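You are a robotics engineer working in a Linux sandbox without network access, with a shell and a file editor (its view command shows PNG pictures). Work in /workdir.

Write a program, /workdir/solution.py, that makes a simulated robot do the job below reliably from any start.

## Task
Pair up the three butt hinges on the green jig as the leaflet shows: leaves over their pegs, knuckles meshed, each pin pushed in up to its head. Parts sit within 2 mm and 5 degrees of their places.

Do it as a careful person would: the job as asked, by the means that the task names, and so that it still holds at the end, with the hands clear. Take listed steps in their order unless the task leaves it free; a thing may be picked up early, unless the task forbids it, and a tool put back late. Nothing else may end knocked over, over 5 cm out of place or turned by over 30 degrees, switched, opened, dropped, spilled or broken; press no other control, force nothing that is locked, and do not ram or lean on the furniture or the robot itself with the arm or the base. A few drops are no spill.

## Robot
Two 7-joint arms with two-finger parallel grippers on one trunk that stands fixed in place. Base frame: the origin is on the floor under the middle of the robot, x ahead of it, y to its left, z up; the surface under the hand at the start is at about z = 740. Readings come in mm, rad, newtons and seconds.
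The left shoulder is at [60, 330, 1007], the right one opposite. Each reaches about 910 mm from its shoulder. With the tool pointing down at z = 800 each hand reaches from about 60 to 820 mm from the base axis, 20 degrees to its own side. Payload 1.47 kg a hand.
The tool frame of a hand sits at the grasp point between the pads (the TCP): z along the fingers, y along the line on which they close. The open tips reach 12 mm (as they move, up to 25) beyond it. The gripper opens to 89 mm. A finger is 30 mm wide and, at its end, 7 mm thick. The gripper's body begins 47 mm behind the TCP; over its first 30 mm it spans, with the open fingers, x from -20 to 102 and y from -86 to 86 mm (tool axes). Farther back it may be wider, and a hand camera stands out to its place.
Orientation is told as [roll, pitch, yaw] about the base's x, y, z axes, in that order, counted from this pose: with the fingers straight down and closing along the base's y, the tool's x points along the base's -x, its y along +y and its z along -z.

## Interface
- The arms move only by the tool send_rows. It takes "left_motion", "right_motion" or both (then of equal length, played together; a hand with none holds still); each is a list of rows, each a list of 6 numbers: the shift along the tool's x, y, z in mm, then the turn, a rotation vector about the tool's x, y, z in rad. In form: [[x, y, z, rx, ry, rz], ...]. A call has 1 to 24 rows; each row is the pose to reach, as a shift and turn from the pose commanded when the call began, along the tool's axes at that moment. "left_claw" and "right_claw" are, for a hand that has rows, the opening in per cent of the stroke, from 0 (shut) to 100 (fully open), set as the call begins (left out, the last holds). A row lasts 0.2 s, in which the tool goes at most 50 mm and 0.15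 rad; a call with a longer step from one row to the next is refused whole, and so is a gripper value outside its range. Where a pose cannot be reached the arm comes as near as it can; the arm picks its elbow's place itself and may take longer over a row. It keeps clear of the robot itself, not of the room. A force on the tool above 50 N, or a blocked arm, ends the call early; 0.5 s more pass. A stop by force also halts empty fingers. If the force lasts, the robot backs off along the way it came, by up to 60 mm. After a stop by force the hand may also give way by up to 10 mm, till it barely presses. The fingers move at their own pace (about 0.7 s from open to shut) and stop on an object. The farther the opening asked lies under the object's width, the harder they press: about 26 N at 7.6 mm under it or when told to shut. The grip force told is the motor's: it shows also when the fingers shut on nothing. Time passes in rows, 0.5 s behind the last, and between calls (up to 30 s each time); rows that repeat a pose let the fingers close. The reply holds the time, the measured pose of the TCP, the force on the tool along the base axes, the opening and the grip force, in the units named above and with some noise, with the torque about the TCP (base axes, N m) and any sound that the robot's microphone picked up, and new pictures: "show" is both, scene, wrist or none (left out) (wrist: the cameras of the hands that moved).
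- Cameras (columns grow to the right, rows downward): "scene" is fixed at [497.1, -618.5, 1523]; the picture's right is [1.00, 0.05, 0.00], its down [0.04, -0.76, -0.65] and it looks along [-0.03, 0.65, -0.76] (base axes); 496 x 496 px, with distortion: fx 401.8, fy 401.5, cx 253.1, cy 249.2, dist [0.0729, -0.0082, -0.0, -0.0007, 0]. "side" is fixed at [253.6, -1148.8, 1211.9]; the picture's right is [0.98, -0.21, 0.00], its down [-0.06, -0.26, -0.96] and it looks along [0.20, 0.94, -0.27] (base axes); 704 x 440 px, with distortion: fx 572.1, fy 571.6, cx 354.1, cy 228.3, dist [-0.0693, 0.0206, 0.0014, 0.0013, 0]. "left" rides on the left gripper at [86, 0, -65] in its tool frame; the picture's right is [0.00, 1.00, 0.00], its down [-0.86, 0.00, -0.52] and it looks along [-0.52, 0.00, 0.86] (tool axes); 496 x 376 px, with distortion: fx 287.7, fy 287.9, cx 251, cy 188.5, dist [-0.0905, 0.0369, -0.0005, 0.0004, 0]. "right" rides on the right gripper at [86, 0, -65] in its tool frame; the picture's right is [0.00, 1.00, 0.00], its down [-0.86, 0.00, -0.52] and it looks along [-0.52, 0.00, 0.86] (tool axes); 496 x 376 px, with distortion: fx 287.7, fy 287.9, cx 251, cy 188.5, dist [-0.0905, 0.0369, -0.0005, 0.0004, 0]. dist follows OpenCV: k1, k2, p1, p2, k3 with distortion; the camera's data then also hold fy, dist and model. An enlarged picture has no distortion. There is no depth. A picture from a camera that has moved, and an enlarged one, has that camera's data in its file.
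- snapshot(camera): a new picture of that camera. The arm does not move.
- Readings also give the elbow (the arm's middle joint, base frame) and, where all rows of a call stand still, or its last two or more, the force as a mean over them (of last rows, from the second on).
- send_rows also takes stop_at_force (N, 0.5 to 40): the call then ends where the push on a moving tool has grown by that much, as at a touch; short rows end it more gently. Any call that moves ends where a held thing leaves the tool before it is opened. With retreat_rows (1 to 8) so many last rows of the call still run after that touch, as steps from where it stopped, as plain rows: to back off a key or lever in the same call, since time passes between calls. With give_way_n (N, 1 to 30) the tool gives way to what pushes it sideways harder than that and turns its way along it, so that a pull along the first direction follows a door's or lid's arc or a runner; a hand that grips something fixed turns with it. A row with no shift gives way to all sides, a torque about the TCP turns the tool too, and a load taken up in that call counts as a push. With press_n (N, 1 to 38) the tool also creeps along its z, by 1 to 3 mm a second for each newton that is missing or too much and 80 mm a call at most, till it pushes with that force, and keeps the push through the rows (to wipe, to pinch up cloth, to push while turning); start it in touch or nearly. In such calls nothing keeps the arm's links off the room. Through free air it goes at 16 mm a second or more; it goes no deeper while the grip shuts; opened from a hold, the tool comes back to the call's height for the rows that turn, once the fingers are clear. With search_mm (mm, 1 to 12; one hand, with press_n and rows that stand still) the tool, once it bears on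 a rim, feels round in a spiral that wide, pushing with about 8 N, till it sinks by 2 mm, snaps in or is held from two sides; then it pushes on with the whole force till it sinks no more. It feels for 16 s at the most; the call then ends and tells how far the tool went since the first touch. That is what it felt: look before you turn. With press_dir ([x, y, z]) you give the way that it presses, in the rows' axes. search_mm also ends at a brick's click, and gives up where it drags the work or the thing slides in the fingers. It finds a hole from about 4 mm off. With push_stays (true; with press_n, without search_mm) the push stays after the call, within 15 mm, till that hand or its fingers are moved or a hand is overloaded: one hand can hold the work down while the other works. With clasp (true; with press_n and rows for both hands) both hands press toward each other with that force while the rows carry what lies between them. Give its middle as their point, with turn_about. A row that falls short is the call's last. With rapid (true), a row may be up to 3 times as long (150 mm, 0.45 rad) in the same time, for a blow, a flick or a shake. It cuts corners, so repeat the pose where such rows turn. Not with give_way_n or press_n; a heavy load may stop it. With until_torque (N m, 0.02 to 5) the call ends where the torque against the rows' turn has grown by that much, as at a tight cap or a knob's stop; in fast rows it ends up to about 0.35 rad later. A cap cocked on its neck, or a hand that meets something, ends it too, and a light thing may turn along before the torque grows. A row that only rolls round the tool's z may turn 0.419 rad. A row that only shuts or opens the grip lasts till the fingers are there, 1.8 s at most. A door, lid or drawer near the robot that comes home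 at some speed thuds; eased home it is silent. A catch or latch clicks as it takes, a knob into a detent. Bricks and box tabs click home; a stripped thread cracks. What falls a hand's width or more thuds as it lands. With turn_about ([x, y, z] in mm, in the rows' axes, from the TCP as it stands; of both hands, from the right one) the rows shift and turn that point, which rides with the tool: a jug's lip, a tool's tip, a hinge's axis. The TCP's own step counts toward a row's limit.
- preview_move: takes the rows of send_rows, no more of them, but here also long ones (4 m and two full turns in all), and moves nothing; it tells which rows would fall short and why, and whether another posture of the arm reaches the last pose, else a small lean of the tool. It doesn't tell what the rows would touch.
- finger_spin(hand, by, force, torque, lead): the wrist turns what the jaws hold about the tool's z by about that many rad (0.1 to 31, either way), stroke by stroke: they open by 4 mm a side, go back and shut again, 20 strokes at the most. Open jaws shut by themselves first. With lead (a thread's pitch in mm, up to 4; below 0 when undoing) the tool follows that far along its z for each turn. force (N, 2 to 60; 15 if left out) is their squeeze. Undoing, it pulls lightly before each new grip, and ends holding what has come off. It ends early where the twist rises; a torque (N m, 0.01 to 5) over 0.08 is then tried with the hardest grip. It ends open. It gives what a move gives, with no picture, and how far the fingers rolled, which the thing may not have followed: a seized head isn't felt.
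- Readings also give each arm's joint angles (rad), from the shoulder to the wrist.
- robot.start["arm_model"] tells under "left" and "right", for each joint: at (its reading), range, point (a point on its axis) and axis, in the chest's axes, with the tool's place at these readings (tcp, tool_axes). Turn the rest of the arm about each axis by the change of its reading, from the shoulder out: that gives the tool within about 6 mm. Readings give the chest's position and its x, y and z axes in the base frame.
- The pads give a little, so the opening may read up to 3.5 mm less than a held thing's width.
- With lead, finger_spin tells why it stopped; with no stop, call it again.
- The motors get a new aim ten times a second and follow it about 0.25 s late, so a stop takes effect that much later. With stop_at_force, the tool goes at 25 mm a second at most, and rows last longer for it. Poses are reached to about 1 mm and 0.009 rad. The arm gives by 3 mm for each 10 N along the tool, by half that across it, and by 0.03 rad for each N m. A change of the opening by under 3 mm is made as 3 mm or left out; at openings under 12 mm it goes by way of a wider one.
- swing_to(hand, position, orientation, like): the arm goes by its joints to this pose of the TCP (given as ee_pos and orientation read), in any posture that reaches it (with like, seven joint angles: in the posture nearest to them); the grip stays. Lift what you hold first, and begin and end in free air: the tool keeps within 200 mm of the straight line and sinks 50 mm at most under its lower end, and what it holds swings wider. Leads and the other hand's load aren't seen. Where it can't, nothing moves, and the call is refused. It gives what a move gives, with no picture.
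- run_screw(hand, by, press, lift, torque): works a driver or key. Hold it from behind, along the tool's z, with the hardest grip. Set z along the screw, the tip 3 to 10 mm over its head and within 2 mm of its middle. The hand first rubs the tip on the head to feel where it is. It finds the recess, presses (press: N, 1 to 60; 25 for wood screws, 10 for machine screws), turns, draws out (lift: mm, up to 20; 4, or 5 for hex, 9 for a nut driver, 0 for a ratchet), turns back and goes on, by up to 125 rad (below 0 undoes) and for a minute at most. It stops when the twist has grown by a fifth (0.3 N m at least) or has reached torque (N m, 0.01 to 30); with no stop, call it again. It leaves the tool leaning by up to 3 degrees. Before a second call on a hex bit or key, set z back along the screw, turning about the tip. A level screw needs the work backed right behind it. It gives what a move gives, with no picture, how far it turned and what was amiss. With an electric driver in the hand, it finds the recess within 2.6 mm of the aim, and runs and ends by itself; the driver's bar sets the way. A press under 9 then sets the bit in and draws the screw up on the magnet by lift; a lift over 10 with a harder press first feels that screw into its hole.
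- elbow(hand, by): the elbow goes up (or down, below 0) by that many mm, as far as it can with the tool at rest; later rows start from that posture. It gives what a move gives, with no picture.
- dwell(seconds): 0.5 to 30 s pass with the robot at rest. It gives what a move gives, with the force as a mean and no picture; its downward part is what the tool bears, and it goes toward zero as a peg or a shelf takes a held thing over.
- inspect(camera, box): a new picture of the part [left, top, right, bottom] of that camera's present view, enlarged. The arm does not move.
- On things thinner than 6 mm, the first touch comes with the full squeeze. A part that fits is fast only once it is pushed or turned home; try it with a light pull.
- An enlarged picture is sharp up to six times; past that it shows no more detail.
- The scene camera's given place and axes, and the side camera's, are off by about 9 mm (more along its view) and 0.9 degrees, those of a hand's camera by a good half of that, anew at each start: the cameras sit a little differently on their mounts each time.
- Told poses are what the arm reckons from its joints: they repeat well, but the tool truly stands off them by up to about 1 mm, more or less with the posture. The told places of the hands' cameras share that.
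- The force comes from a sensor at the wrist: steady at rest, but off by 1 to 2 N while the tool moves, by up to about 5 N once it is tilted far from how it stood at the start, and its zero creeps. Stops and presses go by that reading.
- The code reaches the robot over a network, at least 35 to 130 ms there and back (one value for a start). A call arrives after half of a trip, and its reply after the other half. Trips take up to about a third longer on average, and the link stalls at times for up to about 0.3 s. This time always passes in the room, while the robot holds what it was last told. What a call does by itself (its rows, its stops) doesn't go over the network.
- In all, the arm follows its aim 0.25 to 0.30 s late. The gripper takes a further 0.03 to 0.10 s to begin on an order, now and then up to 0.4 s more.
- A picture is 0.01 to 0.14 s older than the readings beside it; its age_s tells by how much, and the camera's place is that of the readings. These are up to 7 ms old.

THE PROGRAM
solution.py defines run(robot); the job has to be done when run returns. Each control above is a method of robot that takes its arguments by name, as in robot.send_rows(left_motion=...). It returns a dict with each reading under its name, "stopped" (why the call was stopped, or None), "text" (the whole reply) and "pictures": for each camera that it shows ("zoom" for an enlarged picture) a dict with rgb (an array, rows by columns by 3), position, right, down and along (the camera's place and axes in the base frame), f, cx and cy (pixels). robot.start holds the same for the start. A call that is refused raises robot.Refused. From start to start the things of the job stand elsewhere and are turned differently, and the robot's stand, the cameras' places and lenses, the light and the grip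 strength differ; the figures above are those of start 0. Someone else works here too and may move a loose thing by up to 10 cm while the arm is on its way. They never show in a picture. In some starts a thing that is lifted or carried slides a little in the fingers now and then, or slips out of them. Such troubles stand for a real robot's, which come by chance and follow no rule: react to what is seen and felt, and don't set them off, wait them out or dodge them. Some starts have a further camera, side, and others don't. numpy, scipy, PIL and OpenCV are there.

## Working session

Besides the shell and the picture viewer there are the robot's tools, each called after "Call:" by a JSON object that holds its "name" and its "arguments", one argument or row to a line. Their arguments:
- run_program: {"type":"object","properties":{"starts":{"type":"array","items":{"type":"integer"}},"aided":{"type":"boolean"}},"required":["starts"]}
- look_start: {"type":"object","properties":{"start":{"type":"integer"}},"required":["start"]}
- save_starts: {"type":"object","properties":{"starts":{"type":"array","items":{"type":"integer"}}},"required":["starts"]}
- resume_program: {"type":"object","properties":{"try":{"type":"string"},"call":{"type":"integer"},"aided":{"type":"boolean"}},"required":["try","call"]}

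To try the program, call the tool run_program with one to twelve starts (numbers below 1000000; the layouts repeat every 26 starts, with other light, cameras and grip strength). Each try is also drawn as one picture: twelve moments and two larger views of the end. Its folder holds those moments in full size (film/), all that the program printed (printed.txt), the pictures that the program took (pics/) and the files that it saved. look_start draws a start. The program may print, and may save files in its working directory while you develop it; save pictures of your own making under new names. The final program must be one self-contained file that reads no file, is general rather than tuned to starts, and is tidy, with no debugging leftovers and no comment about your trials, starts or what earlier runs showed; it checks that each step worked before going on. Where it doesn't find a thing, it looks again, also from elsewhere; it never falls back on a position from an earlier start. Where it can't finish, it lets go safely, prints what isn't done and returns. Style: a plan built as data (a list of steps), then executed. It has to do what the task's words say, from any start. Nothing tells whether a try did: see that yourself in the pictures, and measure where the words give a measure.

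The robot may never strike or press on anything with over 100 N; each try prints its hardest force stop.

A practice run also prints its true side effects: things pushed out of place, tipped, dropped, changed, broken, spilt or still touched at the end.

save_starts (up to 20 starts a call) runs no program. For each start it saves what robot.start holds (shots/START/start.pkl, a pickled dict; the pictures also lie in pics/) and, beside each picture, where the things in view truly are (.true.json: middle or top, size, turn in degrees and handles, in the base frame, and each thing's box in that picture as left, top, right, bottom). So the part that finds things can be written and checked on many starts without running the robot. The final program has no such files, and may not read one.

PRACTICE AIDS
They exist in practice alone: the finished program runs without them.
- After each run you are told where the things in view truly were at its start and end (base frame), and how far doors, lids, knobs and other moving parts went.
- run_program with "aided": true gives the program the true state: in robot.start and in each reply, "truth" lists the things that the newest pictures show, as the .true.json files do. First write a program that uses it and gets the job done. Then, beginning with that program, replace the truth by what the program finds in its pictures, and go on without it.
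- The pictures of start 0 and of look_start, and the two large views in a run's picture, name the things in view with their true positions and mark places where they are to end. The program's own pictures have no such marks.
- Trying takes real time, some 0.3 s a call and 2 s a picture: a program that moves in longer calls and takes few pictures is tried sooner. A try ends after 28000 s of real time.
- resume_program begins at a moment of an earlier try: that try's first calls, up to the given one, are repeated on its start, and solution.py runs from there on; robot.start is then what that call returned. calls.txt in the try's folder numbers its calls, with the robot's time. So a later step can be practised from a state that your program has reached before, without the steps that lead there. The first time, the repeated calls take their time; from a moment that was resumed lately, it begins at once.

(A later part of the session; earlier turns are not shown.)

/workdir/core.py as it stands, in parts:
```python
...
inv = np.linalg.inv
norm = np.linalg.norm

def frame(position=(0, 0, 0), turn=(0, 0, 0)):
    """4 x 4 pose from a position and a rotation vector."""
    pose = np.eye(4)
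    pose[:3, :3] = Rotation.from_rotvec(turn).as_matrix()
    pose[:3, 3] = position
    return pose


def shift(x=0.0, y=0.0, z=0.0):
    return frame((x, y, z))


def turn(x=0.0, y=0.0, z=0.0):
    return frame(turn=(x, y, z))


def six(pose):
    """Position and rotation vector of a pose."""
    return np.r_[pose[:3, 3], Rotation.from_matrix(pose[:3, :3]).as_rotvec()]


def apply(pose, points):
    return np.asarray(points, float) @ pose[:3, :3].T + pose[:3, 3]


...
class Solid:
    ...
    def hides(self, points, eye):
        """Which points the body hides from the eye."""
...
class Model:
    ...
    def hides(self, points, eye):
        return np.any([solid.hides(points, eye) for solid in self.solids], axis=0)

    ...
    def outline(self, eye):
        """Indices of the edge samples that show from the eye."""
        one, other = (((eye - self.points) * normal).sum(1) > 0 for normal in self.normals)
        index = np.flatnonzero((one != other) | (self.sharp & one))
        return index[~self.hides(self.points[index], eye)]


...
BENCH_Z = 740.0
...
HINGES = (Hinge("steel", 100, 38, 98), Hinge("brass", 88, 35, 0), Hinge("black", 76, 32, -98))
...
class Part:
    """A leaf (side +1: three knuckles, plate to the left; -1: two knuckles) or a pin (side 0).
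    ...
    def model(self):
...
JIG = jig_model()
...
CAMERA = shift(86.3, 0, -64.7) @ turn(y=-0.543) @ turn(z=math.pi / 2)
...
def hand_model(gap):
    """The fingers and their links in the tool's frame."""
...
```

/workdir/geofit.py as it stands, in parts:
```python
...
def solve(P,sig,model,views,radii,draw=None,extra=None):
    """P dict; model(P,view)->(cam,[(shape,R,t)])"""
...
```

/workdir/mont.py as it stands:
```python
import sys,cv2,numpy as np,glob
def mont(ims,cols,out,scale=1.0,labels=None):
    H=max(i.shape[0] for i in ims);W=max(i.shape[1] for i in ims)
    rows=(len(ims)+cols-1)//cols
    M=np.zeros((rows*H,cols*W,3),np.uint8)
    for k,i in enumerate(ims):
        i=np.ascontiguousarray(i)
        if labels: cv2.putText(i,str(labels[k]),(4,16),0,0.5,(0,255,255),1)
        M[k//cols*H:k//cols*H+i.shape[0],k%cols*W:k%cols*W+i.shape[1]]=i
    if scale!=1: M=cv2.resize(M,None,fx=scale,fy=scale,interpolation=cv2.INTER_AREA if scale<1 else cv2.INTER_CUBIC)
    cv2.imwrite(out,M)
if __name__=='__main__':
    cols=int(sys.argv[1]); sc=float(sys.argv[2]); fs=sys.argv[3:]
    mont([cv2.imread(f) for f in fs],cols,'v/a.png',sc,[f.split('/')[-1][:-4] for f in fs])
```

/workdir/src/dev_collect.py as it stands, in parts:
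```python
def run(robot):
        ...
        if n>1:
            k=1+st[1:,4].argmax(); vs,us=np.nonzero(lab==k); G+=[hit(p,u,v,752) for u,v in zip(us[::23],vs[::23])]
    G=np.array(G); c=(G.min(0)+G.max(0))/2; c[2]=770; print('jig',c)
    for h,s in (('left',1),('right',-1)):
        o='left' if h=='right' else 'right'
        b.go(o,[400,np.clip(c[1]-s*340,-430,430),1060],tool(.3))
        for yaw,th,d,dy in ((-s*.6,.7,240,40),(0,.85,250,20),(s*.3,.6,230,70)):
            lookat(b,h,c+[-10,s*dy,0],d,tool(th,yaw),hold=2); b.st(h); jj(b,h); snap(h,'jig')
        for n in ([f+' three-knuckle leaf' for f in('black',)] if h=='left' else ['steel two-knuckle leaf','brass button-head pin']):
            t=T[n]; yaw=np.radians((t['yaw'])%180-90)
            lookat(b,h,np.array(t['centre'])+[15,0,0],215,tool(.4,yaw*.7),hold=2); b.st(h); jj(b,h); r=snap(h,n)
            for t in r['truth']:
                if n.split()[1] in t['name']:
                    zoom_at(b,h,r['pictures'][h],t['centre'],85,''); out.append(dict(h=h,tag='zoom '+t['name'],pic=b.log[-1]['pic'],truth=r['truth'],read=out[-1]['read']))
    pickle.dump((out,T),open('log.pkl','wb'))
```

View /workdir/v/a.png

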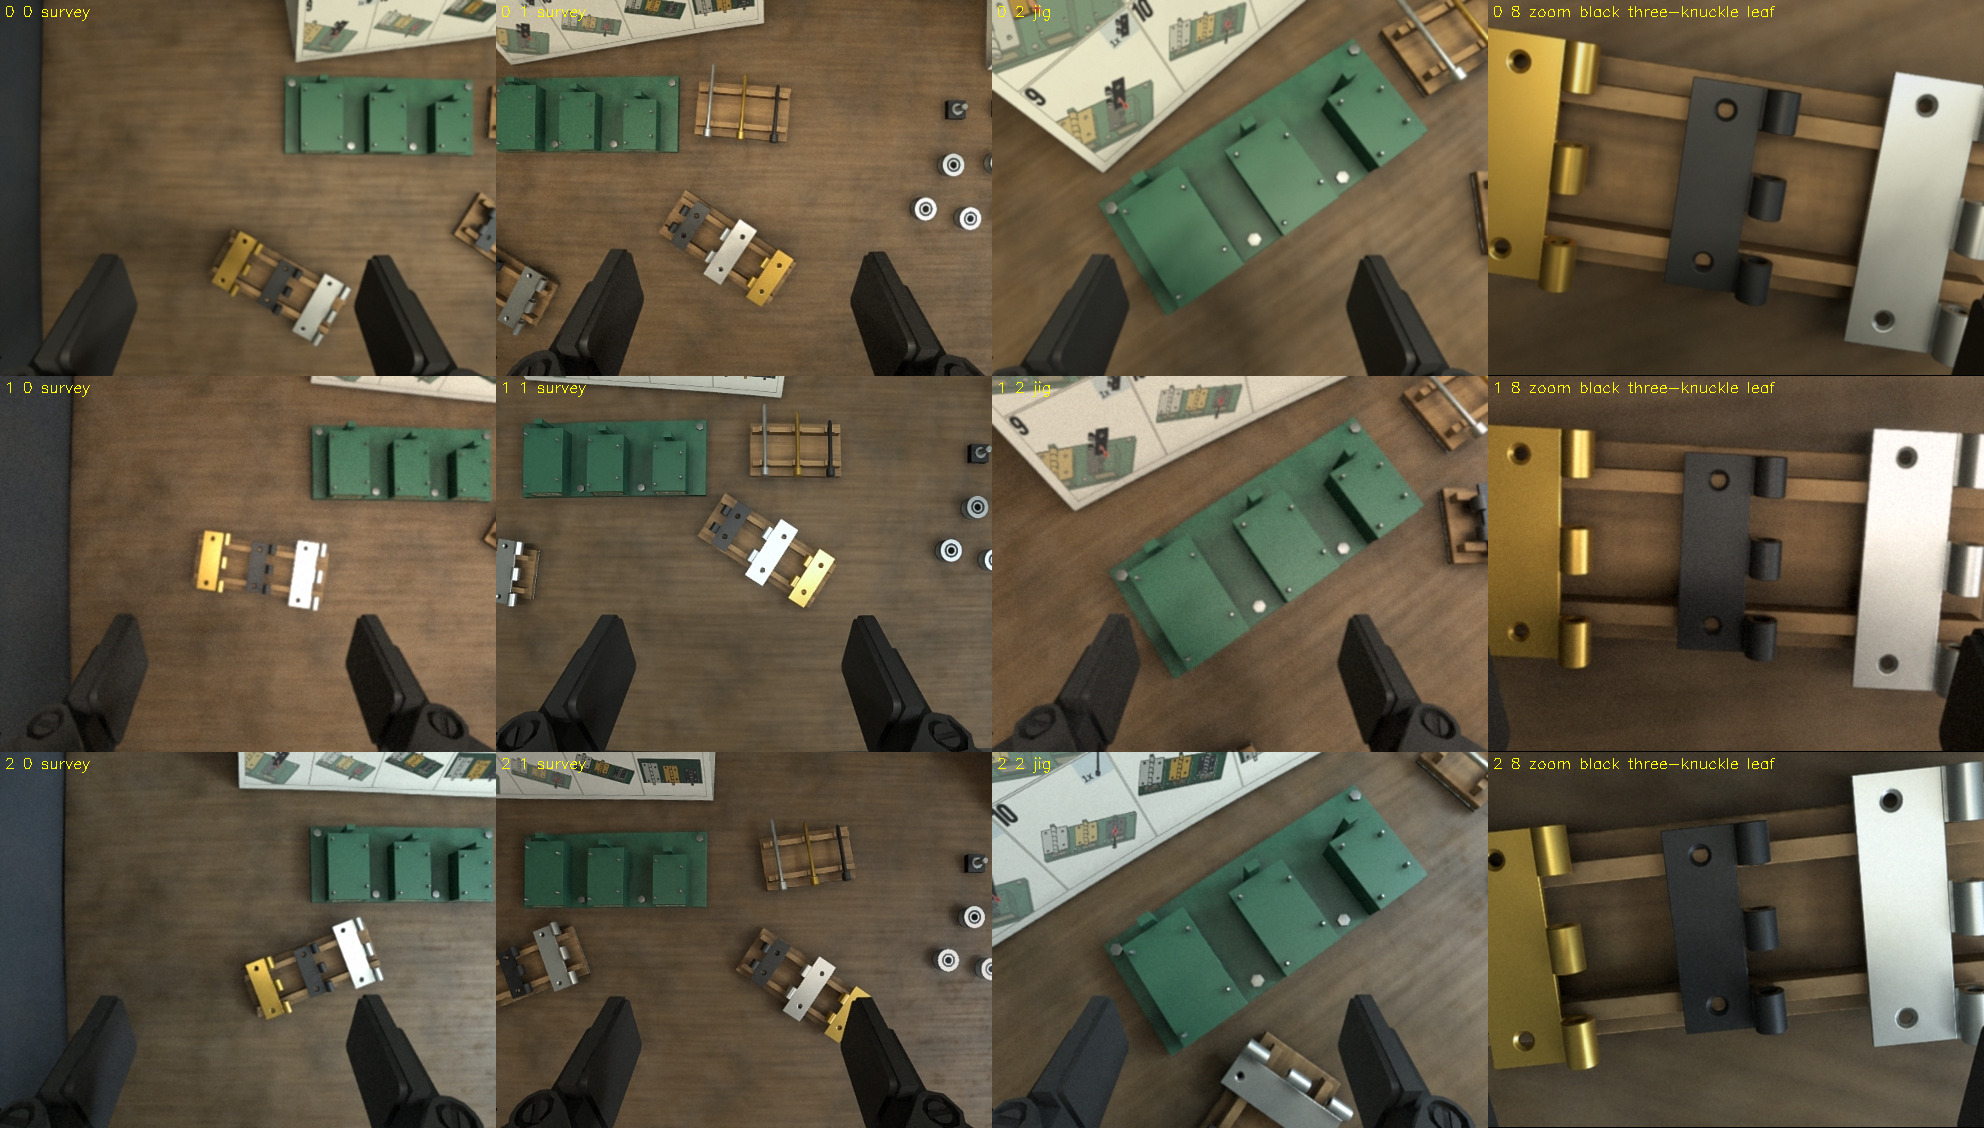

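```bash
cd /workdir && cat > src/c_vision.py <<'E'

# ---------------------------------------------------------------- fitting models to pictures

class View:
    """A hand camera's picture, freed of distortion."""

    def __init__(self, picture, gap):
        self.gap = round(gap * 4) / 4
        self.told = frame(picture["position"])
        self.told[:3, :3] = Rotation.from_matrix(np.c_[picture["right"], picture["down"], picture["along"]]).as_matrix()
        self.lens = np.array([[picture["f"], 0, picture["cx"]], [0, picture.get("fy", picture["f"]), picture["cy"]], [0, 0, 1]])
        self.size = picture["rgb"].shape[1::-1]
        maps = cv2.initUndistortRectifyMap(self.lens, np.array(picture.get("dist", np.zeros(5))), None,
                                           self.lens, self.size, cv2.CV_32FC1)
        image = cv2.remap(picture["rgb"].astype(np.float32), *maps, cv2.INTER_CUBIC, borderMode=cv2.BORDER_REPLICATE)
        self.image = cv2.GaussianBlur(image.clip(0, 255), (0, 0), 0.7)
        self.grain = 0.3 + np.median(norm(self.image[1:] - self.image[:-1], axis=2))

    def pixels(self, points):
        """Where points given in the camera's frame appear."""
        rays = points @ self.lens.T
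        return rays[:, :2] / rays[:, 2:].clip(1, None)

    def contains(self, pixels, margin=3):
        return ((pixels > margin) & (pixels < np.array(self.size) - 1 - margin)).all(1)

    def edges_near(self, pixels, normals, radius):
        """Offset along each normal to the likeliest edge, and that edge's contrast over the grain."""
        steps = np.arange(-radius - 1, radius + 1.1, 0.5)
        line = pixels[:, None] + steps[:, None] * normals[:, None]
        along = normals[:, None, ::-1] * (-1, 1)
        profile = np.mean([cv2.remap(self.image, (line + k * along).astype(np.float32), None, cv2.INTER_LINEAR,
                                     borderMode=cv2.BORDER_REPLICATE) for k in (-1.5, 0, 1.5)], axis=0)
        slope = norm(profile[:, 2:] - profile[:, :-2], axis=2)
        before, here, after, steps = slope[:, :-2], slope[:, 1:-1], slope[:, 2:], steps[2:-2]
        peaks = here * ((here > before) & (here >= after))
        best = np.arange(len(pixels)), (np.sqrt(peaks) * np.exp(-0.8 * (steps / radius) ** 2)).argmax(1)
        fine = (before - after)[best] / np.minimum((before - 2 * here + after)[best], -1e-6)
        return steps[best[1]] + 0.25 * fine.clip(-1, 1), peaks[best] / self.grain


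class Unknown:
    """A pose to be fitted: a first guess, and how far off it may be along and about its axes."""

    def __init__(self, guess, shifts, turns):
        self.guess, self.offset = guess, np.zeros(6)
        self.spread = np.r_[np.broadcast_to(shifts, 3), np.broadcast_to(turns, 3)]
        self.pose = guess

    def move(self, step):
        self.offset = self.offset + step
        self.pose = self.guess @ frame(self.offset[:3], self.offset[3:])


@dataclass
class Sighting:
    """A model in a picture; `place()` gives its pose in the camera's frame."""
    view: View
    model: Model
    place: callable
    sought: bool = True     # otherwise it only hides what lies behind it
    support: float = 0.0    # share of its edges that the picture bears out
    shown: float = 0.0      # share of its edges that are in view

    def measure(self, others, radius):
        """Edge samples in view: points, their normals in the picture, offsets found, weights."""
        pose = self.place()
        index = outline = self.model.outline(inv(pose)[:3, 3])
        index = index[self.view.contains(self.view.pixels(apply(pose, self.model.points[index])))]
        for other in others:
            if other is not self and other.view is self.view:
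                to_other = inv(other.place())
                index = index[~other.model.hides(apply(to_other @ pose, self.model.points[index]), to_other[:3, 3])]
        self.shown, self.support = len(index) / len(outline), 0.0
        if len(index) < 8:
            return None
        points = self.model.points[index]
        pixels = self.view.pixels(apply(pose, points))
        along = self.view.pixels(apply(pose, points + 0.01 * self.model.tangents[index])) - pixels
        length = norm(along, axis=1)
        normals = along[:, ::-1] * (-1, 1) / length[:, None]
        offsets, contrast = self.view.edges_near(pixels, normals, radius)
        weights = self.model.weights[index] ** 2 * np.minimum(length / length.mean(), 1)
        self.support = np.average((abs(offsets) < 0.9) & (contrast > 1.5), weights=weights)
        return points, normals, offsets, weights * (contrast / 5).clip(0, 1) ** 2 / (1 + (3 * offsets / radius) ** 2) ** 2


def fit(sightings, unknowns, radii=(8, 6, 4, 3, 2, 2)):
    """Move the unknowns until the models' edges lie on those of the pictures."""
    spread = np.concatenate([unknown.spread for unknown in unknowns])
    for radius in radii:
        matrix = np.eye(len(spread))
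        vector = -np.concatenate([unknown.offset for unknown in unknowns]) / spread
        for sighting in sightings:
            if not sighting.sought or not (samples := sighting.measure(sightings, radius)):
                continue
            points, normals, offsets, weights = samples
            pixels, columns = sighting.view.pixels(apply(sighting.place(), points)), []
            for unknown in unknowns:
                for nudge in np.diag(unknown.spread / 1000):
                    unknown.move(nudge)
                    columns.append(1000 * ((sighting.view.pixels(apply(sighting.place(), points)) - pixels) * normals).sum(1))
                    unknown.move(-nudge)
            jacobian = np.array(columns)
            matrix += (jacobian * weights) @ jacobian.T
            vector += (jacobian * weights) @ offsets
        for unknown, step in zip(unknowns, (np.linalg.solve(matrix, vector) * spread).reshape(-1, 6)):
            unknown.move(step)
E
cat src/a_geometry.py src/b_arm.py src/c_vision.py > core.py
cat > dbg.py <<'E'
import cv2,numpy as np
from mont import mont
import core
def draw(sightings,scale=2,radius=2):
    ims={}
    for s in sightings:
        im=ims.setdefault(id(s.view),cv2.resize(s.view.image[...,::-1].astype('uint8'),None,fx=scale,fy=scale,interpolation=cv2.INTER_CUBIC))
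        r=s.measure(sightings,radius)
        if not r: continue
        px=s.view.pixels(core.apply(s.place(),r[0]))
        for q,o in zip(px,r[2]):
            c=(255,128,0) if not s.sought else (0,255,0) if abs(o)<.9 else (0,0,255)
            x,y=np.round((q+.5)*scale-.5).astype(int); im[y:y+1+(scale>1),x:x+1+(scale>1)]=c
    return list(ims.values())
E
cat > t3.py <<'E'
import pickle,sys,time
from core import *
from dbg import *
np.set_printoptions(precision=4,suppress=True,linewidth=160)
ims=[]
for s,h in ((0,'left'),(0,'right'),(1,'left'),(1,'right'),(2,'left'),(2,'right'),(3,'left'),(5,'left'),(8,'left')):
    out,T=pickle.load(open(f'runs/008_start{s}/log.pkl','rb'))
    txt=open(f'runs/008_start{s}/printed.txt').read(); c=np.array(txt.split('jig [')[1].split(']')[0].split(),float)
    views=[View(o['pic'],88.9) for o in out if o['h']==h and o['tag']=='jig']
    t=time.time()
    M=Unknown(np.eye(4),5,.012); J=Unknown(shift(c[0]-60,c[1],BENCH_Z),(15,15,.5),(.001,.001,.05))
    V=[Unknown(np.eye(4),.6,.002) for v in views]
    S=[Sighting(v,JIG,lambda v=v,e=e:inv(v.told@M.pose@e.pose)@J.pose) for v,e in zip(views,V)]
    fit(S,[M,J],(16,12,10,8,6,4,3)); m0=M.offset.copy()
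    fit(S,[M,J]+V,(3,2,2)); m0=M.offset.copy()
    F=Unknown(M.pose,3,.001)
    H=[Sighting(v,hand_model(v.gap),lambda:inv(CAMERA@F.pose)) for v in views]
    fit(H,[F],(10,8,6,4,3,2,2))
    print(s,h,m0,six(F.pose)[:3]-m0[:3],six(J.pose)[[0,1,2,5]],[round(x.support,2) for x in S+H],round(views[0].grain,1),round(time.time()-t,1))
    ims+=draw(S[1:2]+H[1:2])
mont(ims[:4],2,'v/a.png')
E
python3 t3.py
```

```text
0 left [ 3.1909 -2.3749 -0.8783 -0.006  -0.0058 -0.0066] [-0.3646  0.3306  1.5491] [613.6605  40.8094 739.9722   0.0057] [np.float64(0.87), np.float64(0.78), np.float64(0.85), np.float64(0.69), np.float64(0.77), np.float64(0.74)] 1.6 0.4
0 right [-0.6618 -1.4389 -5.5981 -0.0082  0.0054 -0.0018] [ 0.249  -0.3336  0.1472] [612.8661  40.0079 739.9383  -0.0074] [np.float64(0.9), np.float64(0.85), np.float64(0.89), np.float64(0.79), np.float64(0.78), np.float64(0.73)] 2.2 0.3
1 left [  1.225    2.7202 -12.6602   0.0041   0.008   -0.0061] [-0.4811  0.3499  0.8586] [664.3129 -10.8053 739.8749   0.0024] [np.float64(0.89), np.float64(0.73), np.float64(0.83), np.float64(0.54), np.float64(0.53), np.float64(0.51)] 2.5 0.4
1 right [ 2.5768  2.4127 -5.7726 -0.0035  0.0057 -0.0015] [ 0.5994  0.1925 -0.5384] [664.3659  -9.7333 739.9627  -0.0011] [np.float64(0.89), np.float64(0.85), np.float64(0.83), np.float64(0.78), np.float64(0.78), np.float64(0.74)] 1.6 0.4
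2 left [ 4.6276  0.9001 -4.3441 -0.0054 -0.0002  0.0019] [-0.0593  0.6757  0.514 ] [614.3346  -9.9081 739.9667   0.0037] [np.float64(0.92), np.float64(0.82), np.float64(0.87), np.float64(0.63), np.float64(0.61), np.float64(0.62)] 2.1 0.4
2 right [ 2.3523 -0.4116 -9.9679  0.002   0.0024 -0.0027] [ 0.0544  0.6086 -0.4706] [614.2305 -10.4685 739.9039  -0.0012] [np.float64(0.83), np.float64(0.81), np.float64(0.86), np.float64(0.8), np.float64(0.72), np.float64(0.71)] 1.7 0.4
3 left [ 2.5805  3.7896 -4.5137 -0.0016  0.0005 -0.0054] [-0.2129  0.115   0.5018] [614.3502  89.1369 739.9373   0.0045] [np.float64(0.88), np.float64(0.86), np.float64(0.83), np.float64(0.65), np.float64(0.66), np.float64(0.66)] 2.1 0.4
5 left [ 4.0249  0.1503  0.4769 -0.0006 -0.0021  0.0008] [-0.7593  0.1945  0.5709] [715.8061  38.2558 739.9788   0.0092] [np.float64(0.92), np.float64(0.81), np.float64(0.86), np.float64(0.4), np.float64(0.5), np.float64(0.46)] 1.7 0.4
8 left [-0.4942 -3.7919 11.6511 -0.0022 -0.0065  0.0061] [-0.3592  0.6728  0.2016] [664.3204 -61.3628 740.0786   0.0043] [np.float64(0.88), np.float64(0.8), np.float64(0.88), np.float64(0.86), np.float64(0.77), np.float64(0.81)] 1.6 0.4
```

View /workdir/v/a.png

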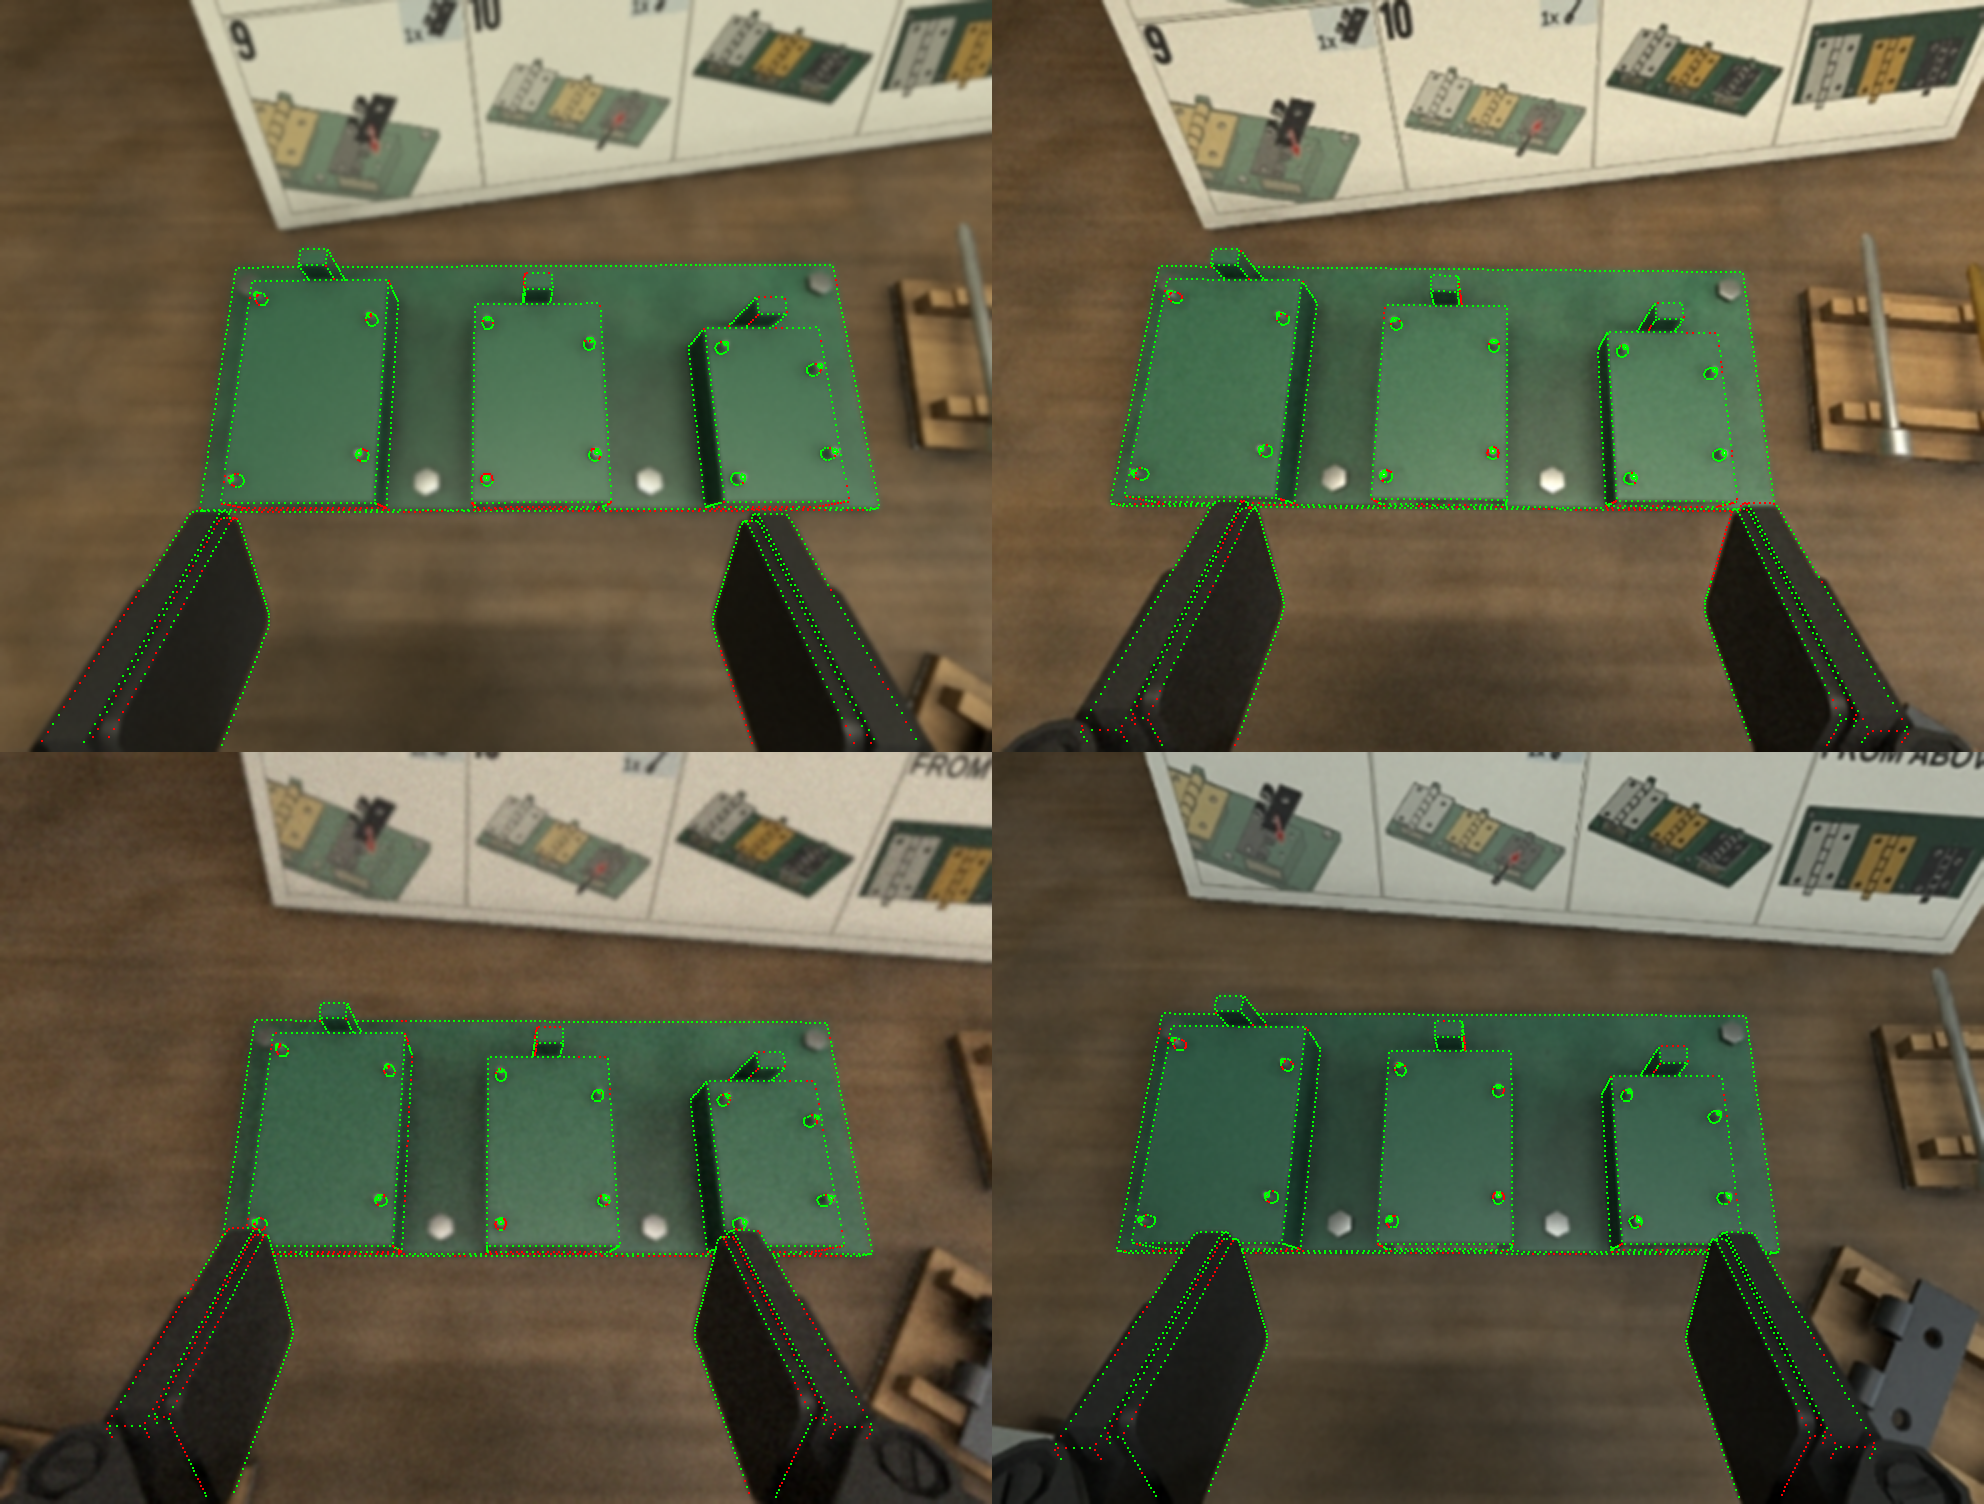

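```bash
cd /workdir && cat >> dbg.py <<'E'
from core import *
PARTS=[Part(h,s) for h in HINGES for s in (1,-1,0)]
def tname(p): return str(p).replace('pin','button-head pin')
def tpose(p,t):
    y=math.radians(t['yaw']+(-90 if p.side>0 else 90))
    c=((p.hinge.length-12)/2,0,0) if p.is_pin else (0,p.side*(p.hinge.width-6)/2,6)
    return shift(*t['centre'])@turn(z=y)@shift(*-np.array(c))
def calib(out,h,s):
    txt=open(f'runs/008_start{s}/printed.txt').read(); c=np.array(txt.split('jig [')[1].split(']')[0].split(),float)
    views=[View(o['pic'],88.9) for o in out if o['h']==h and o['tag']=='jig']
    M=Unknown(np.eye(4),5,.012); J=Unknown(shift(c[0]-60,c[1],BENCH_Z),(15,15,.5),(.001,.001,.05))
    V=[Unknown(np.eye(4),.6,.002) for v in views]
    S=[Sighting(v,JIG,lambda v=v,e=e:inv(v.told@M.pose@e.pose)@J.pose) for v,e in zip(views,V)]
    fit(S,[M,J],(16,12,10,8,6,4,3)); fit(S,[M,J]+V,(3,2,2))
    return M.pose,J.pose
GOOD=((0,'left'),(0,'right'),(1,'left'),(1,'right'),(2,'left'),(2,'right'),(3,'left'),(5,'left'),(8,'left'))
np.set_printoptions(precision=3,suppress=True,linewidth=160)
E
cat > t4.py <<'E'
import pickle,sys,time
from dbg import *
ims=[]
for s,h in GOOD:
    out,T=pickle.load(open(f'runs/008_start{s}/log.pkl','rb'))
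    o=[o for o in out if o['h']==h and o['tag']=='survey'][0]
    v=View(o['pic'],88.9); L=np.log(v.image+10)
    a=L[...,0]-L[...,1]; b=L[...,1]-L[...,2]
    w=(a>.05)&(b>.05); a0,b0,l0=np.median(a[w]),np.median(b[w]),np.median(L[...,1][w])
    print(s,h,a0,b0,np.exp(l0))
    n=(a+b)/(a0+b0)
    y=(b-b0)-(a-a0)
    f=lambda x:cv2.cvtColor((x*255).clip(0,255).astype('uint8'),cv2.COLOR_GRAY2BGR)
    if s in(0,2,5,8) and (h=='right' or s>2): ims+=[v.image[...,::-1].astype('uint8'),f(1-n/1.5),f(y/.8+.2),f((L[...,1]-l0)/2+.5)]
mont(ims,4,'v/a.png')
E
python3 t4.py
```

```text
0 left 0.1835146 0.31989908 93.314445
0 right 0.20202684 0.31235695 100.44886
1 left 0.20717716 0.27581167 98.920784
1 right 0.14068556 0.24221516 94.29054
2 left 0.10775328 0.22319484 85.59137
2 right 0.16060686 0.25064874 82.5438
3 left 0.17045593 0.2836485 83.373955
5 left 0.09081268 0.17764258 84.6903
8 left 0.17494059 0.2506299 86.41751
```

View /workdir/v/a.png

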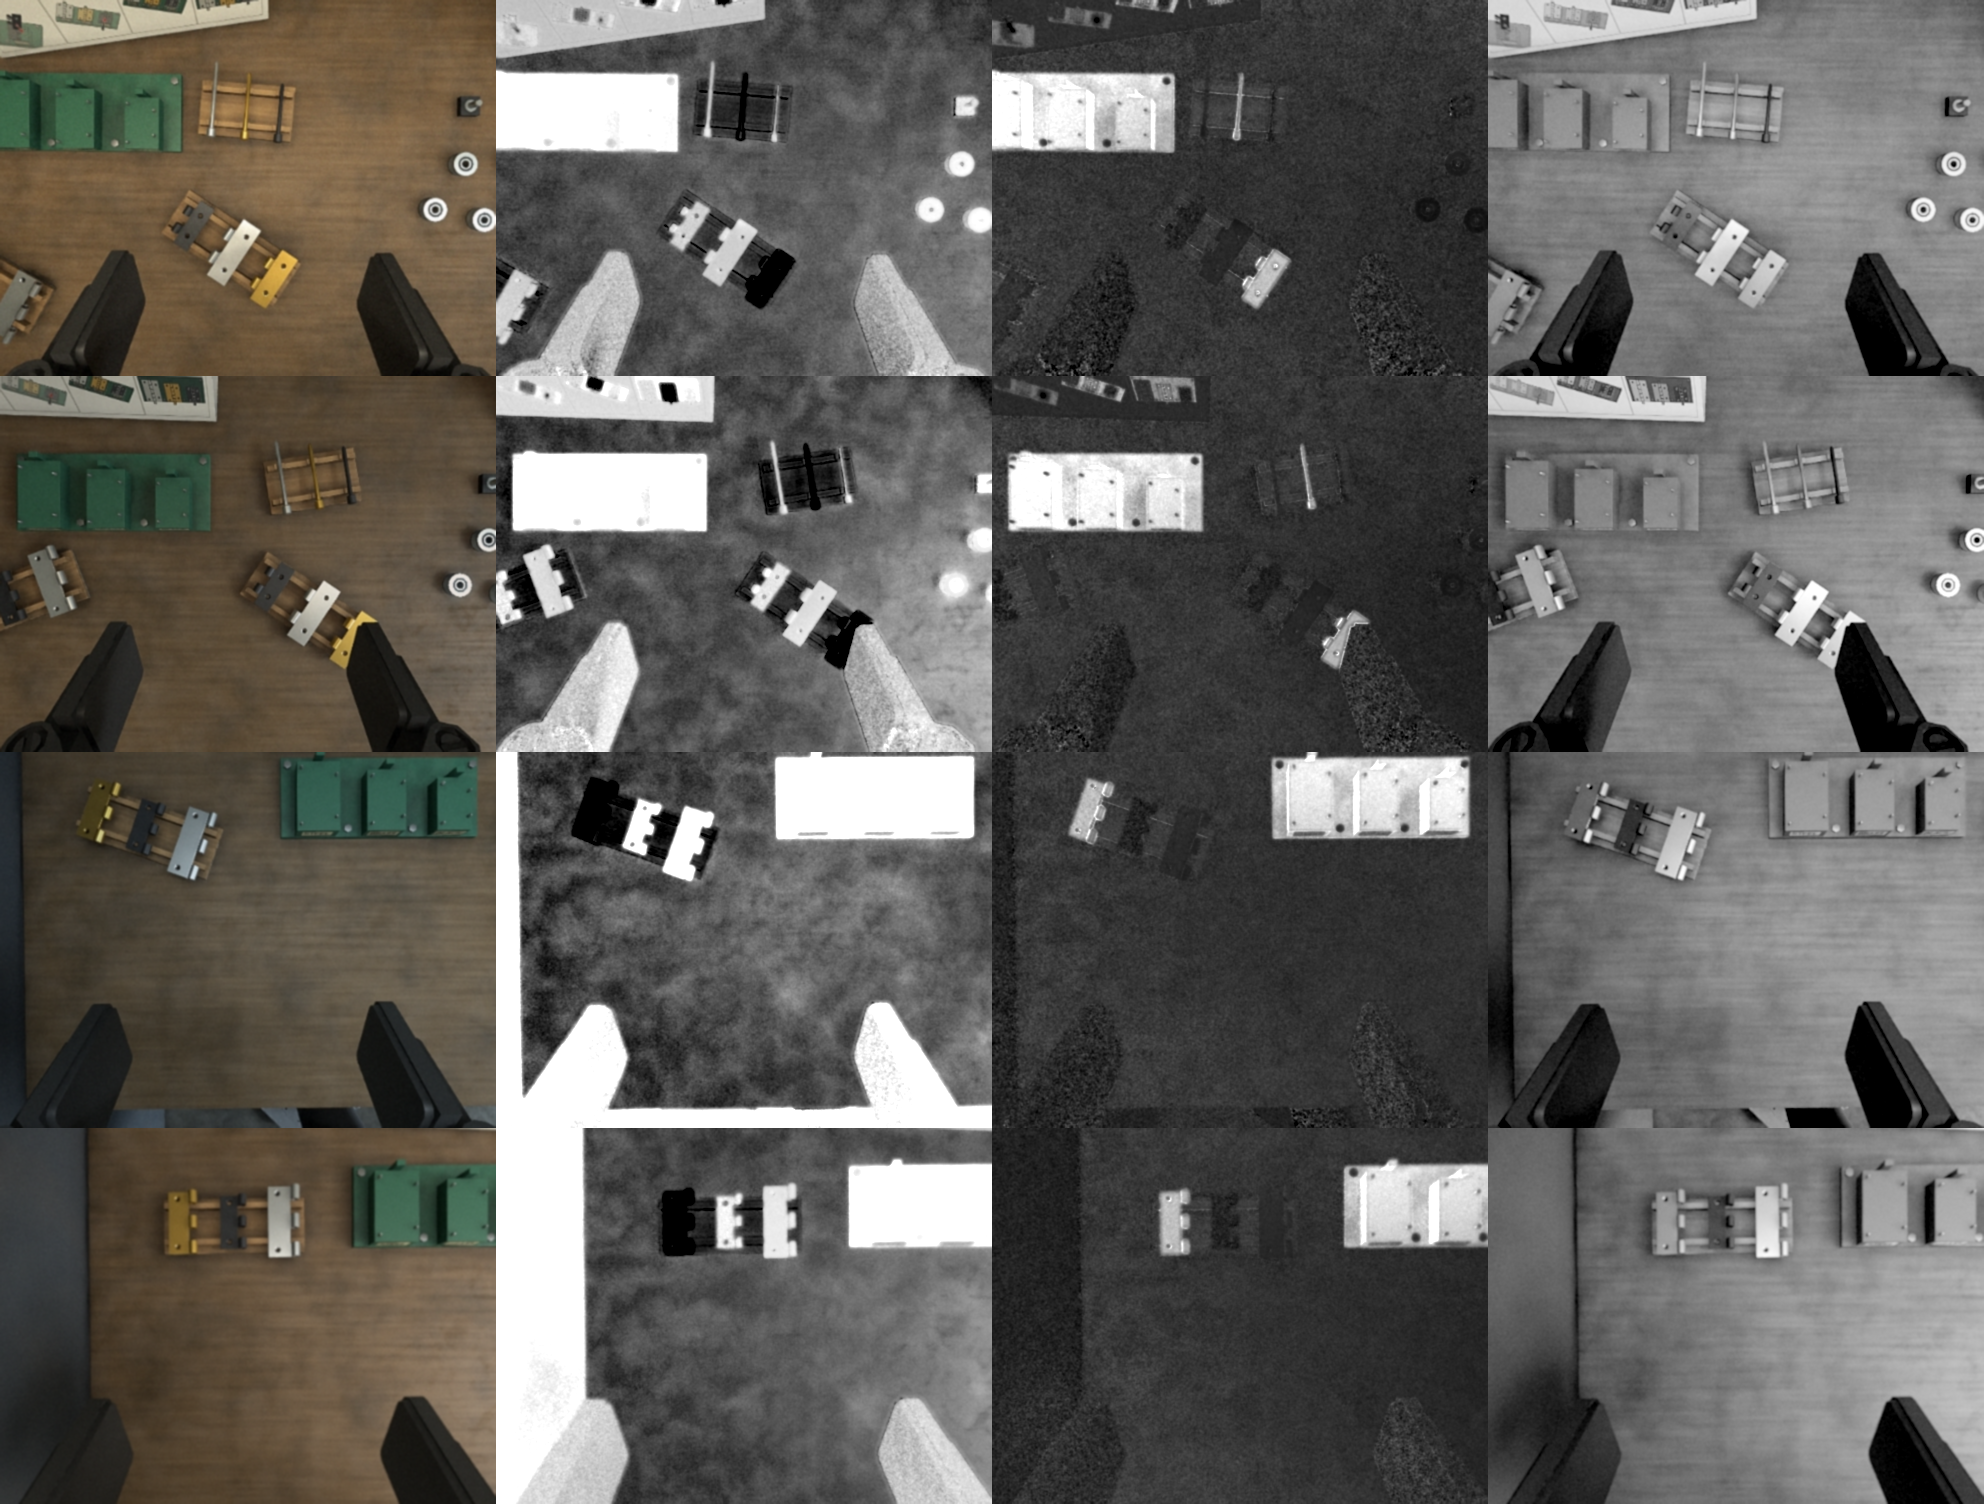

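```bash
cd /workdir && cat > src/d_search.py <<'E'


# ---------------------------------------------------------------- finding things by their colour

def ramp(values, low, high):
    return np.clip((values - low) / (high - low), 0, 1)


def silhouette(shape, outlines):
    """Mask of the convex hulls of some sets of pixels."""
    mask = np.zeros(shape, np.uint8)
    for pixels in outlines:
        cv2.fillConvexPoly(mask, cv2.convexHull((16 * pixels).astype(np.int32)), 255, cv2.LINE_AA, 4)
    return mask.astype(np.float32) / 255


def tints(view, wood, mount):
    """For each finish and for the jig's green, how much each pixel looks like it."""
    red, green, blue = np.moveaxis(np.log(view.image + 10) - wood, 2, 0)
    hand = [view.pixels(apply(inv(mount), solid.corners)) for solid in hand_model(view.gap).solids]
    free = 1 - cv2.dilate(silhouette(red.shape, hand), np.ones((7, 7)))
    jig = ramp(green - red, 0.3, 0.45)
    grey = ramp(blue - red, 0.1, 0.28) * (1 - jig)
    glare = 0.7 * ramp(view.image[..., 1], 215, 245)
    maps = {"green": jig,
            "steel": np.maximum(grey * ramp(green, -0.9, 0.1), glare),
            "black": grey * ramp(green, 0.8, -0.1),
            "brass": np.maximum(ramp(2 * green - red - blue, 0.1, 0.28) * (1 - jig), glare)}
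    return {name: (values * free).astype(np.float32) for name, values in maps.items()}


def wood_colour(view):
    """Log colour of the bench, which fills most of a picture taken from high up."""
    return np.median(np.log(view.image + 10).reshape(-1, 3), axis=0)


def matches(view, camera, tint, model, height, lift, yaws, count=3):
    """Best (score, pose) of a level model with its origin at a height, judged `lift` above that."""
    step = max(1.0, (camera[2, 3] - height) / view.lens[0, 0])
    centre = camera[:3, 3] + camera[:3, 2] * (height - camera[2, 3]) / camera[2, 2]
    origin = centre[:2] - 280 * step
    to_picture = view.lens @ inv(camera)[:3] @ np.array([[step, 0, origin[0]], [0, step, origin[1]],
                                                          [0, 0, height + lift], [0, 0, 1]])
    plan = cv2.warpPerspective(tint, to_picture, (560, 560), flags=cv2.INTER_LINEAR | cv2.WARP_INVERSE_MAP)
    middle = (model.corners.min(0) + model.corners.max(0)) / 2 * (1, 1, 0)
    half = int(norm((model.corners - middle)[:, :2], axis=1).max() / step) + 6
    scores = []
    for yaw in yaws:
        inside = silhouette((2 * half + 1,) * 2, [apply(turn(z=yaw), solid.corners - middle)[:, :2] / step + half
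                                                  for solid in model.solids])
        around = cv2.dilate(inside, np.ones((9, 9))) - inside
        scores.append(cv2.filter2D(plan, -1, inside / inside.sum() - around / around.sum()))
    scores, found = np.array(scores), []
    best = scores.max(0)
    for _ in range(count):
        _, score, _, (u, v) = cv2.minMaxLoc(best)
        found.append((score, shift(*origin + step * np.array([u, v]), height) @ turn(z=yaws[scores[:, v, u].argmax()])
                      @ shift(*-middle)))
        cv2.circle(best, (u, v), int(25 / step), 0, -1)
    return found
E
cat src/a_geometry.py src/b_arm.py src/c_vision.py src/d_search.py > core.py
cat > t4.py <<'E'
import pickle,sys,time
from dbg import *
ims=[]
for s,h in GOOD:
    out,T=pickle.load(open(f'runs/008_start{s}/log.pkl','rb'))
    M,J=calib(out,h,s); wood=None
    for o in out:
        if o['h']!=h or o['tag']=='jig' or o['tag'][:4]=='zoom': continue
        v=View(o['pic'],88.9); cam=v.told@M
        if wood is None: wood=wood_colour(v)
        t0=time.time(); tt=tints(v,wood,CAMERA@M); line=''
        if o['tag']=='survey':
            m=matches(v,v.told,tt['green'],JIG,BENCH_Z,10,np.linspace(-.2,.2,5)); line+=f" jig {m[0][0]:.2f} {(m[0][1]-J)[:2,3].round()}"
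        for p in PARTS:
            if (p.side>0)!=(h=='left'): continue
            if o['tag']!='survey' and o['tag'].endswith('pin')!=p.is_pin: continue
            m=matches(v,cam,tt[p.hinge.finish],p.model,765 if p.is_pin else 762,0 if p.is_pin else 3,np.arange(72)*np.pi/36)
            P=tpose(p,T[tname(p)]); 
            U=Unknown(m[0][1],(6,6,1.5),(.01,.01,.1)); S=[Sighting(v,p.model,lambda:inv(cam)@U.pose),Sighting(v,hand_model(v.gap),lambda:inv(CAMERA@M),False)]
            fit(S,[U],(6,4,3,2,2)); e=six(inv(P)@U.pose)
            line+=f"\n   {str(p)[:9]} {m[0][0]:.2f} {m[1][0]:.2f} sup {S[0].support:.2f} sh {S[0].shown:.2f} e {e[:3].round(1)} {e[5]:.3f}"
        if s<3: print(s,h,o['tag'],round(time.time()-t0,1),line)
E
python3 t4.py
```

```text
0 left survey 3.2  jig 0.81 [1. 0.]
   steel thr 0.85 0.54 sup 0.83 sh 1.00 e [ 0.6 -0.4 -0.2] 0.003
   brass thr 0.86 0.47 sup 0.89 sh 1.00 e [-0.6  0.6 -0.2] 0.001
   black thr 0.76 0.48 sup 0.78 sh 1.00 e [-0.1 -0.6 -0.9] -0.002
0 left black three-knuckle leaf 4.5 
   steel thr 0.83 0.44 sup 0.83 sh 0.93 e [ 0.2 -0.3  0.2] 0.001
   brass thr 0.87 0.46 sup 0.85 sh 1.00 e [-1.   0.7 -0.1] 0.002
   black thr 0.81 0.43 sup 0.81 sh 1.00 e [-0.1 -0.   0.9] 0.002
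0 right survey 6.0  jig 0.85 [  5. -21.]
   steel two 0.87 0.65 sup 0.90 sh 1.00 e [-1.1 -0.8  0.1] -0.010
   steel pin 0.57 0.46 sup 0.52 sh 1.00 e [-0.7 -3.  -0.1] -0.006
   brass two 0.85 0.43 sup 0.91 sh 1.00 e [-1.1 -1.1 -0.7] -0.008
   brass pin 0.72 0.52 sup 0.78 sh 1.00 e [-1.7  0.2 -0.2] -0.018
   black two 0.77 0.48 sup 0.91 sh 1.00 e [-0.7 -0.2 -0.6] -0.013
   black pin 0.48 0.43 sup 0.72 sh 0.75 e [175.5 228.8   0. ] -1.640
0 right steel two-knuckle leaf 4.6 
   steel two 0.86 0.45 sup 0.89 sh 1.00 e [-1.3 -1.1  0.8] -0.008
   brass two 0.84 0.43 sup 0.88 sh 1.00 e [-1.3 -1.4  0.6] -0.007
   black two 0.80 0.40 sup 0.88 sh 1.00 e [-1.2 -0.2 -0.5] -0.007
0 right brass button-head pin 3.6 
   steel pin 0.76 0.51 sup 0.48 sh 1.00 e [-0.6  1.5 -0.1] -0.041
   brass pin 0.79 0.55 sup 0.65 sh 1.00 e [-1.9  1.1 -0.2] 0.001
   black pin 0.62 0.38 sup 0.87 sh 1.00 e [-1.9 -0.   0.3] -0.009
1 left survey 2.9  jig 0.77 [-4. 32.]
   steel thr 0.80 0.47 sup 0.85 sh 1.00 e [0.6 0.8 2.3] -0.003
   brass thr 0.81 0.46 sup 0.90 sh 1.00 e [0.2 0.3 1.1] -0.006
   black thr 0.68 0.48 sup 0.89 sh 1.00 e [-0.3 -0.1 -0.1] -0.003
1 left black three-knuckle leaf 4.5 
   steel thr 0.78 0.44 sup 0.79 sh 0.91 e [ 0.6 -0.8  0.2] -0.006
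   brass thr 0.82 0.45 sup 0.80 sh 0.99 e [ 0.1 -0.3 -0.2] -0.010
   black thr 0.82 0.45 sup 0.82 sh 1.00 e [-0.2 -0.6 -0.3] -0.008
1 right survey 5.5  jig 0.89 [ 2. -1.]
   steel two 0.86 0.51 sup 0.96 sh 1.00 e [-0.3 -0.6  0.2] 0.003
   steel pin 0.67 0.62 sup 0.70 sh 0.53 e [125.5 114.1  -0.1] 1.489
   brass two 0.66 0.49 sup 0.96 sh 1.00 e [-0.4 -0.6 -0.5] 0.004
   brass pin 0.73 0.50 sup 0.66 sh 1.00 e [-0.5 -1.5 -0.1] -0.001
   black two 0.76 0.38 sup 0.93 sh 1.00 e [-0.5 -1.1  0.3] 0.002
   black pin 0.44 0.43 sup 0.57 sh 1.00 e [-37.2 258.1   0. ] -1.569
1 right steel two-knuckle leaf 4.2 
   steel two 0.85 0.44 sup 0.90 sh 1.00 e [-0.3  0.4 -0.4] 0.005
   brass two 0.83 0.44 sup 0.90 sh 0.96 e [-0.5  0.4 -0.7] 0.004
   black two 0.84 0.41 sup 0.79 sh 1.00 e [-0.1  0.2 -0.4] 0.007
1 right brass button-head pin 3.6 
   steel pin 0.76 0.55 sup 0.70 sh 1.00 e [0.  1.2 0.3] 0.005
   brass pin 0.81 0.55 sup 0.76 sh 1.00 e [ 0.   1.  -0.4] 0.008
   black pin 0.64 0.40 sup 0.88 sh 1.00 e [0.3 0.1 0.3] 0.005
2 left survey 2.9  jig 0.78 [ 5. 23.]
   steel thr 0.74 0.54 sup 0.85 sh 1.00 e [ 0.6 -0.3  0.3] -0.006
   brass thr 0.81 0.45 sup 0.83 sh 1.00 e [-0.1  0.6  0.2] -0.004
   black thr 0.66 0.47 sup 0.88 sh 1.00 e [ 0.  -0.4 -0.1] -0.009
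2 left black three-knuckle leaf 4.6 
   steel thr 0.78 0.41 sup 0.81 sh 0.97 e [ 0.9 -0.7 -0.3] -0.004
   brass thr 0.83 0.45 sup 0.85 sh 1.00 e [ 0.3  0.9 -0.2] -0.006
   black thr 0.78 0.42 sup 0.90 sh 1.00 e [ 0.6  0.1 -0.5] -0.005
2 right survey 5.6  jig 0.88 [-2. -3.]
   steel two 0.87 0.63 sup 0.90 sh 1.00 e [ 0.1  0.4 -0.3] -0.004
   steel pin 0.53 0.50 sup 0.76 sh 1.00 e [-0.3 -2.  -0.4] 0.015
   brass two 0.52 0.38 sup 0.83 sh 0.86 e [ 0.2 -0.2 -0.4] -0.003
   brass pin 0.68 0.48 sup 0.83 sh 1.00 e [0.2 0.1 0.1] 0.002
   black two 0.78 0.56 sup 0.88 sh 1.00 e [-0.5  0.2 -0. ] 0.004
   black pin 0.50 0.43 sup 0.37 sh 0.60 e [-42.9 534.8  -0. ] 2.960
2 right steel two-knuckle leaf 4.3 
   steel two 0.87 0.42 sup 0.85 sh 1.00 e [ 0.8  0.2 -0.6] -0.002
   brass two 0.83 0.43 sup 0.80 sh 0.96 e [ 0.9 -0.9 -1. ] -0.003
   black two 0.86 0.42 sup 0.87 sh 1.00 e [ 0.6 -0.5  0.1] -0.001
2 right brass button-head pin 3.6 
   steel pin 0.73 0.50 sup 0.40 sh 1.00 e [ 0.4 -2.9 -0.7] 0.034
   brass pin 0.72 0.56 sup 0.78 sh 1.00 e [ 0.2 -0.1 -0.6] 0.004
   black pin 0.62 0.36 sup 0.89 sh 1.00 e [ 0.4 -0.  -0.2] 0.002
```

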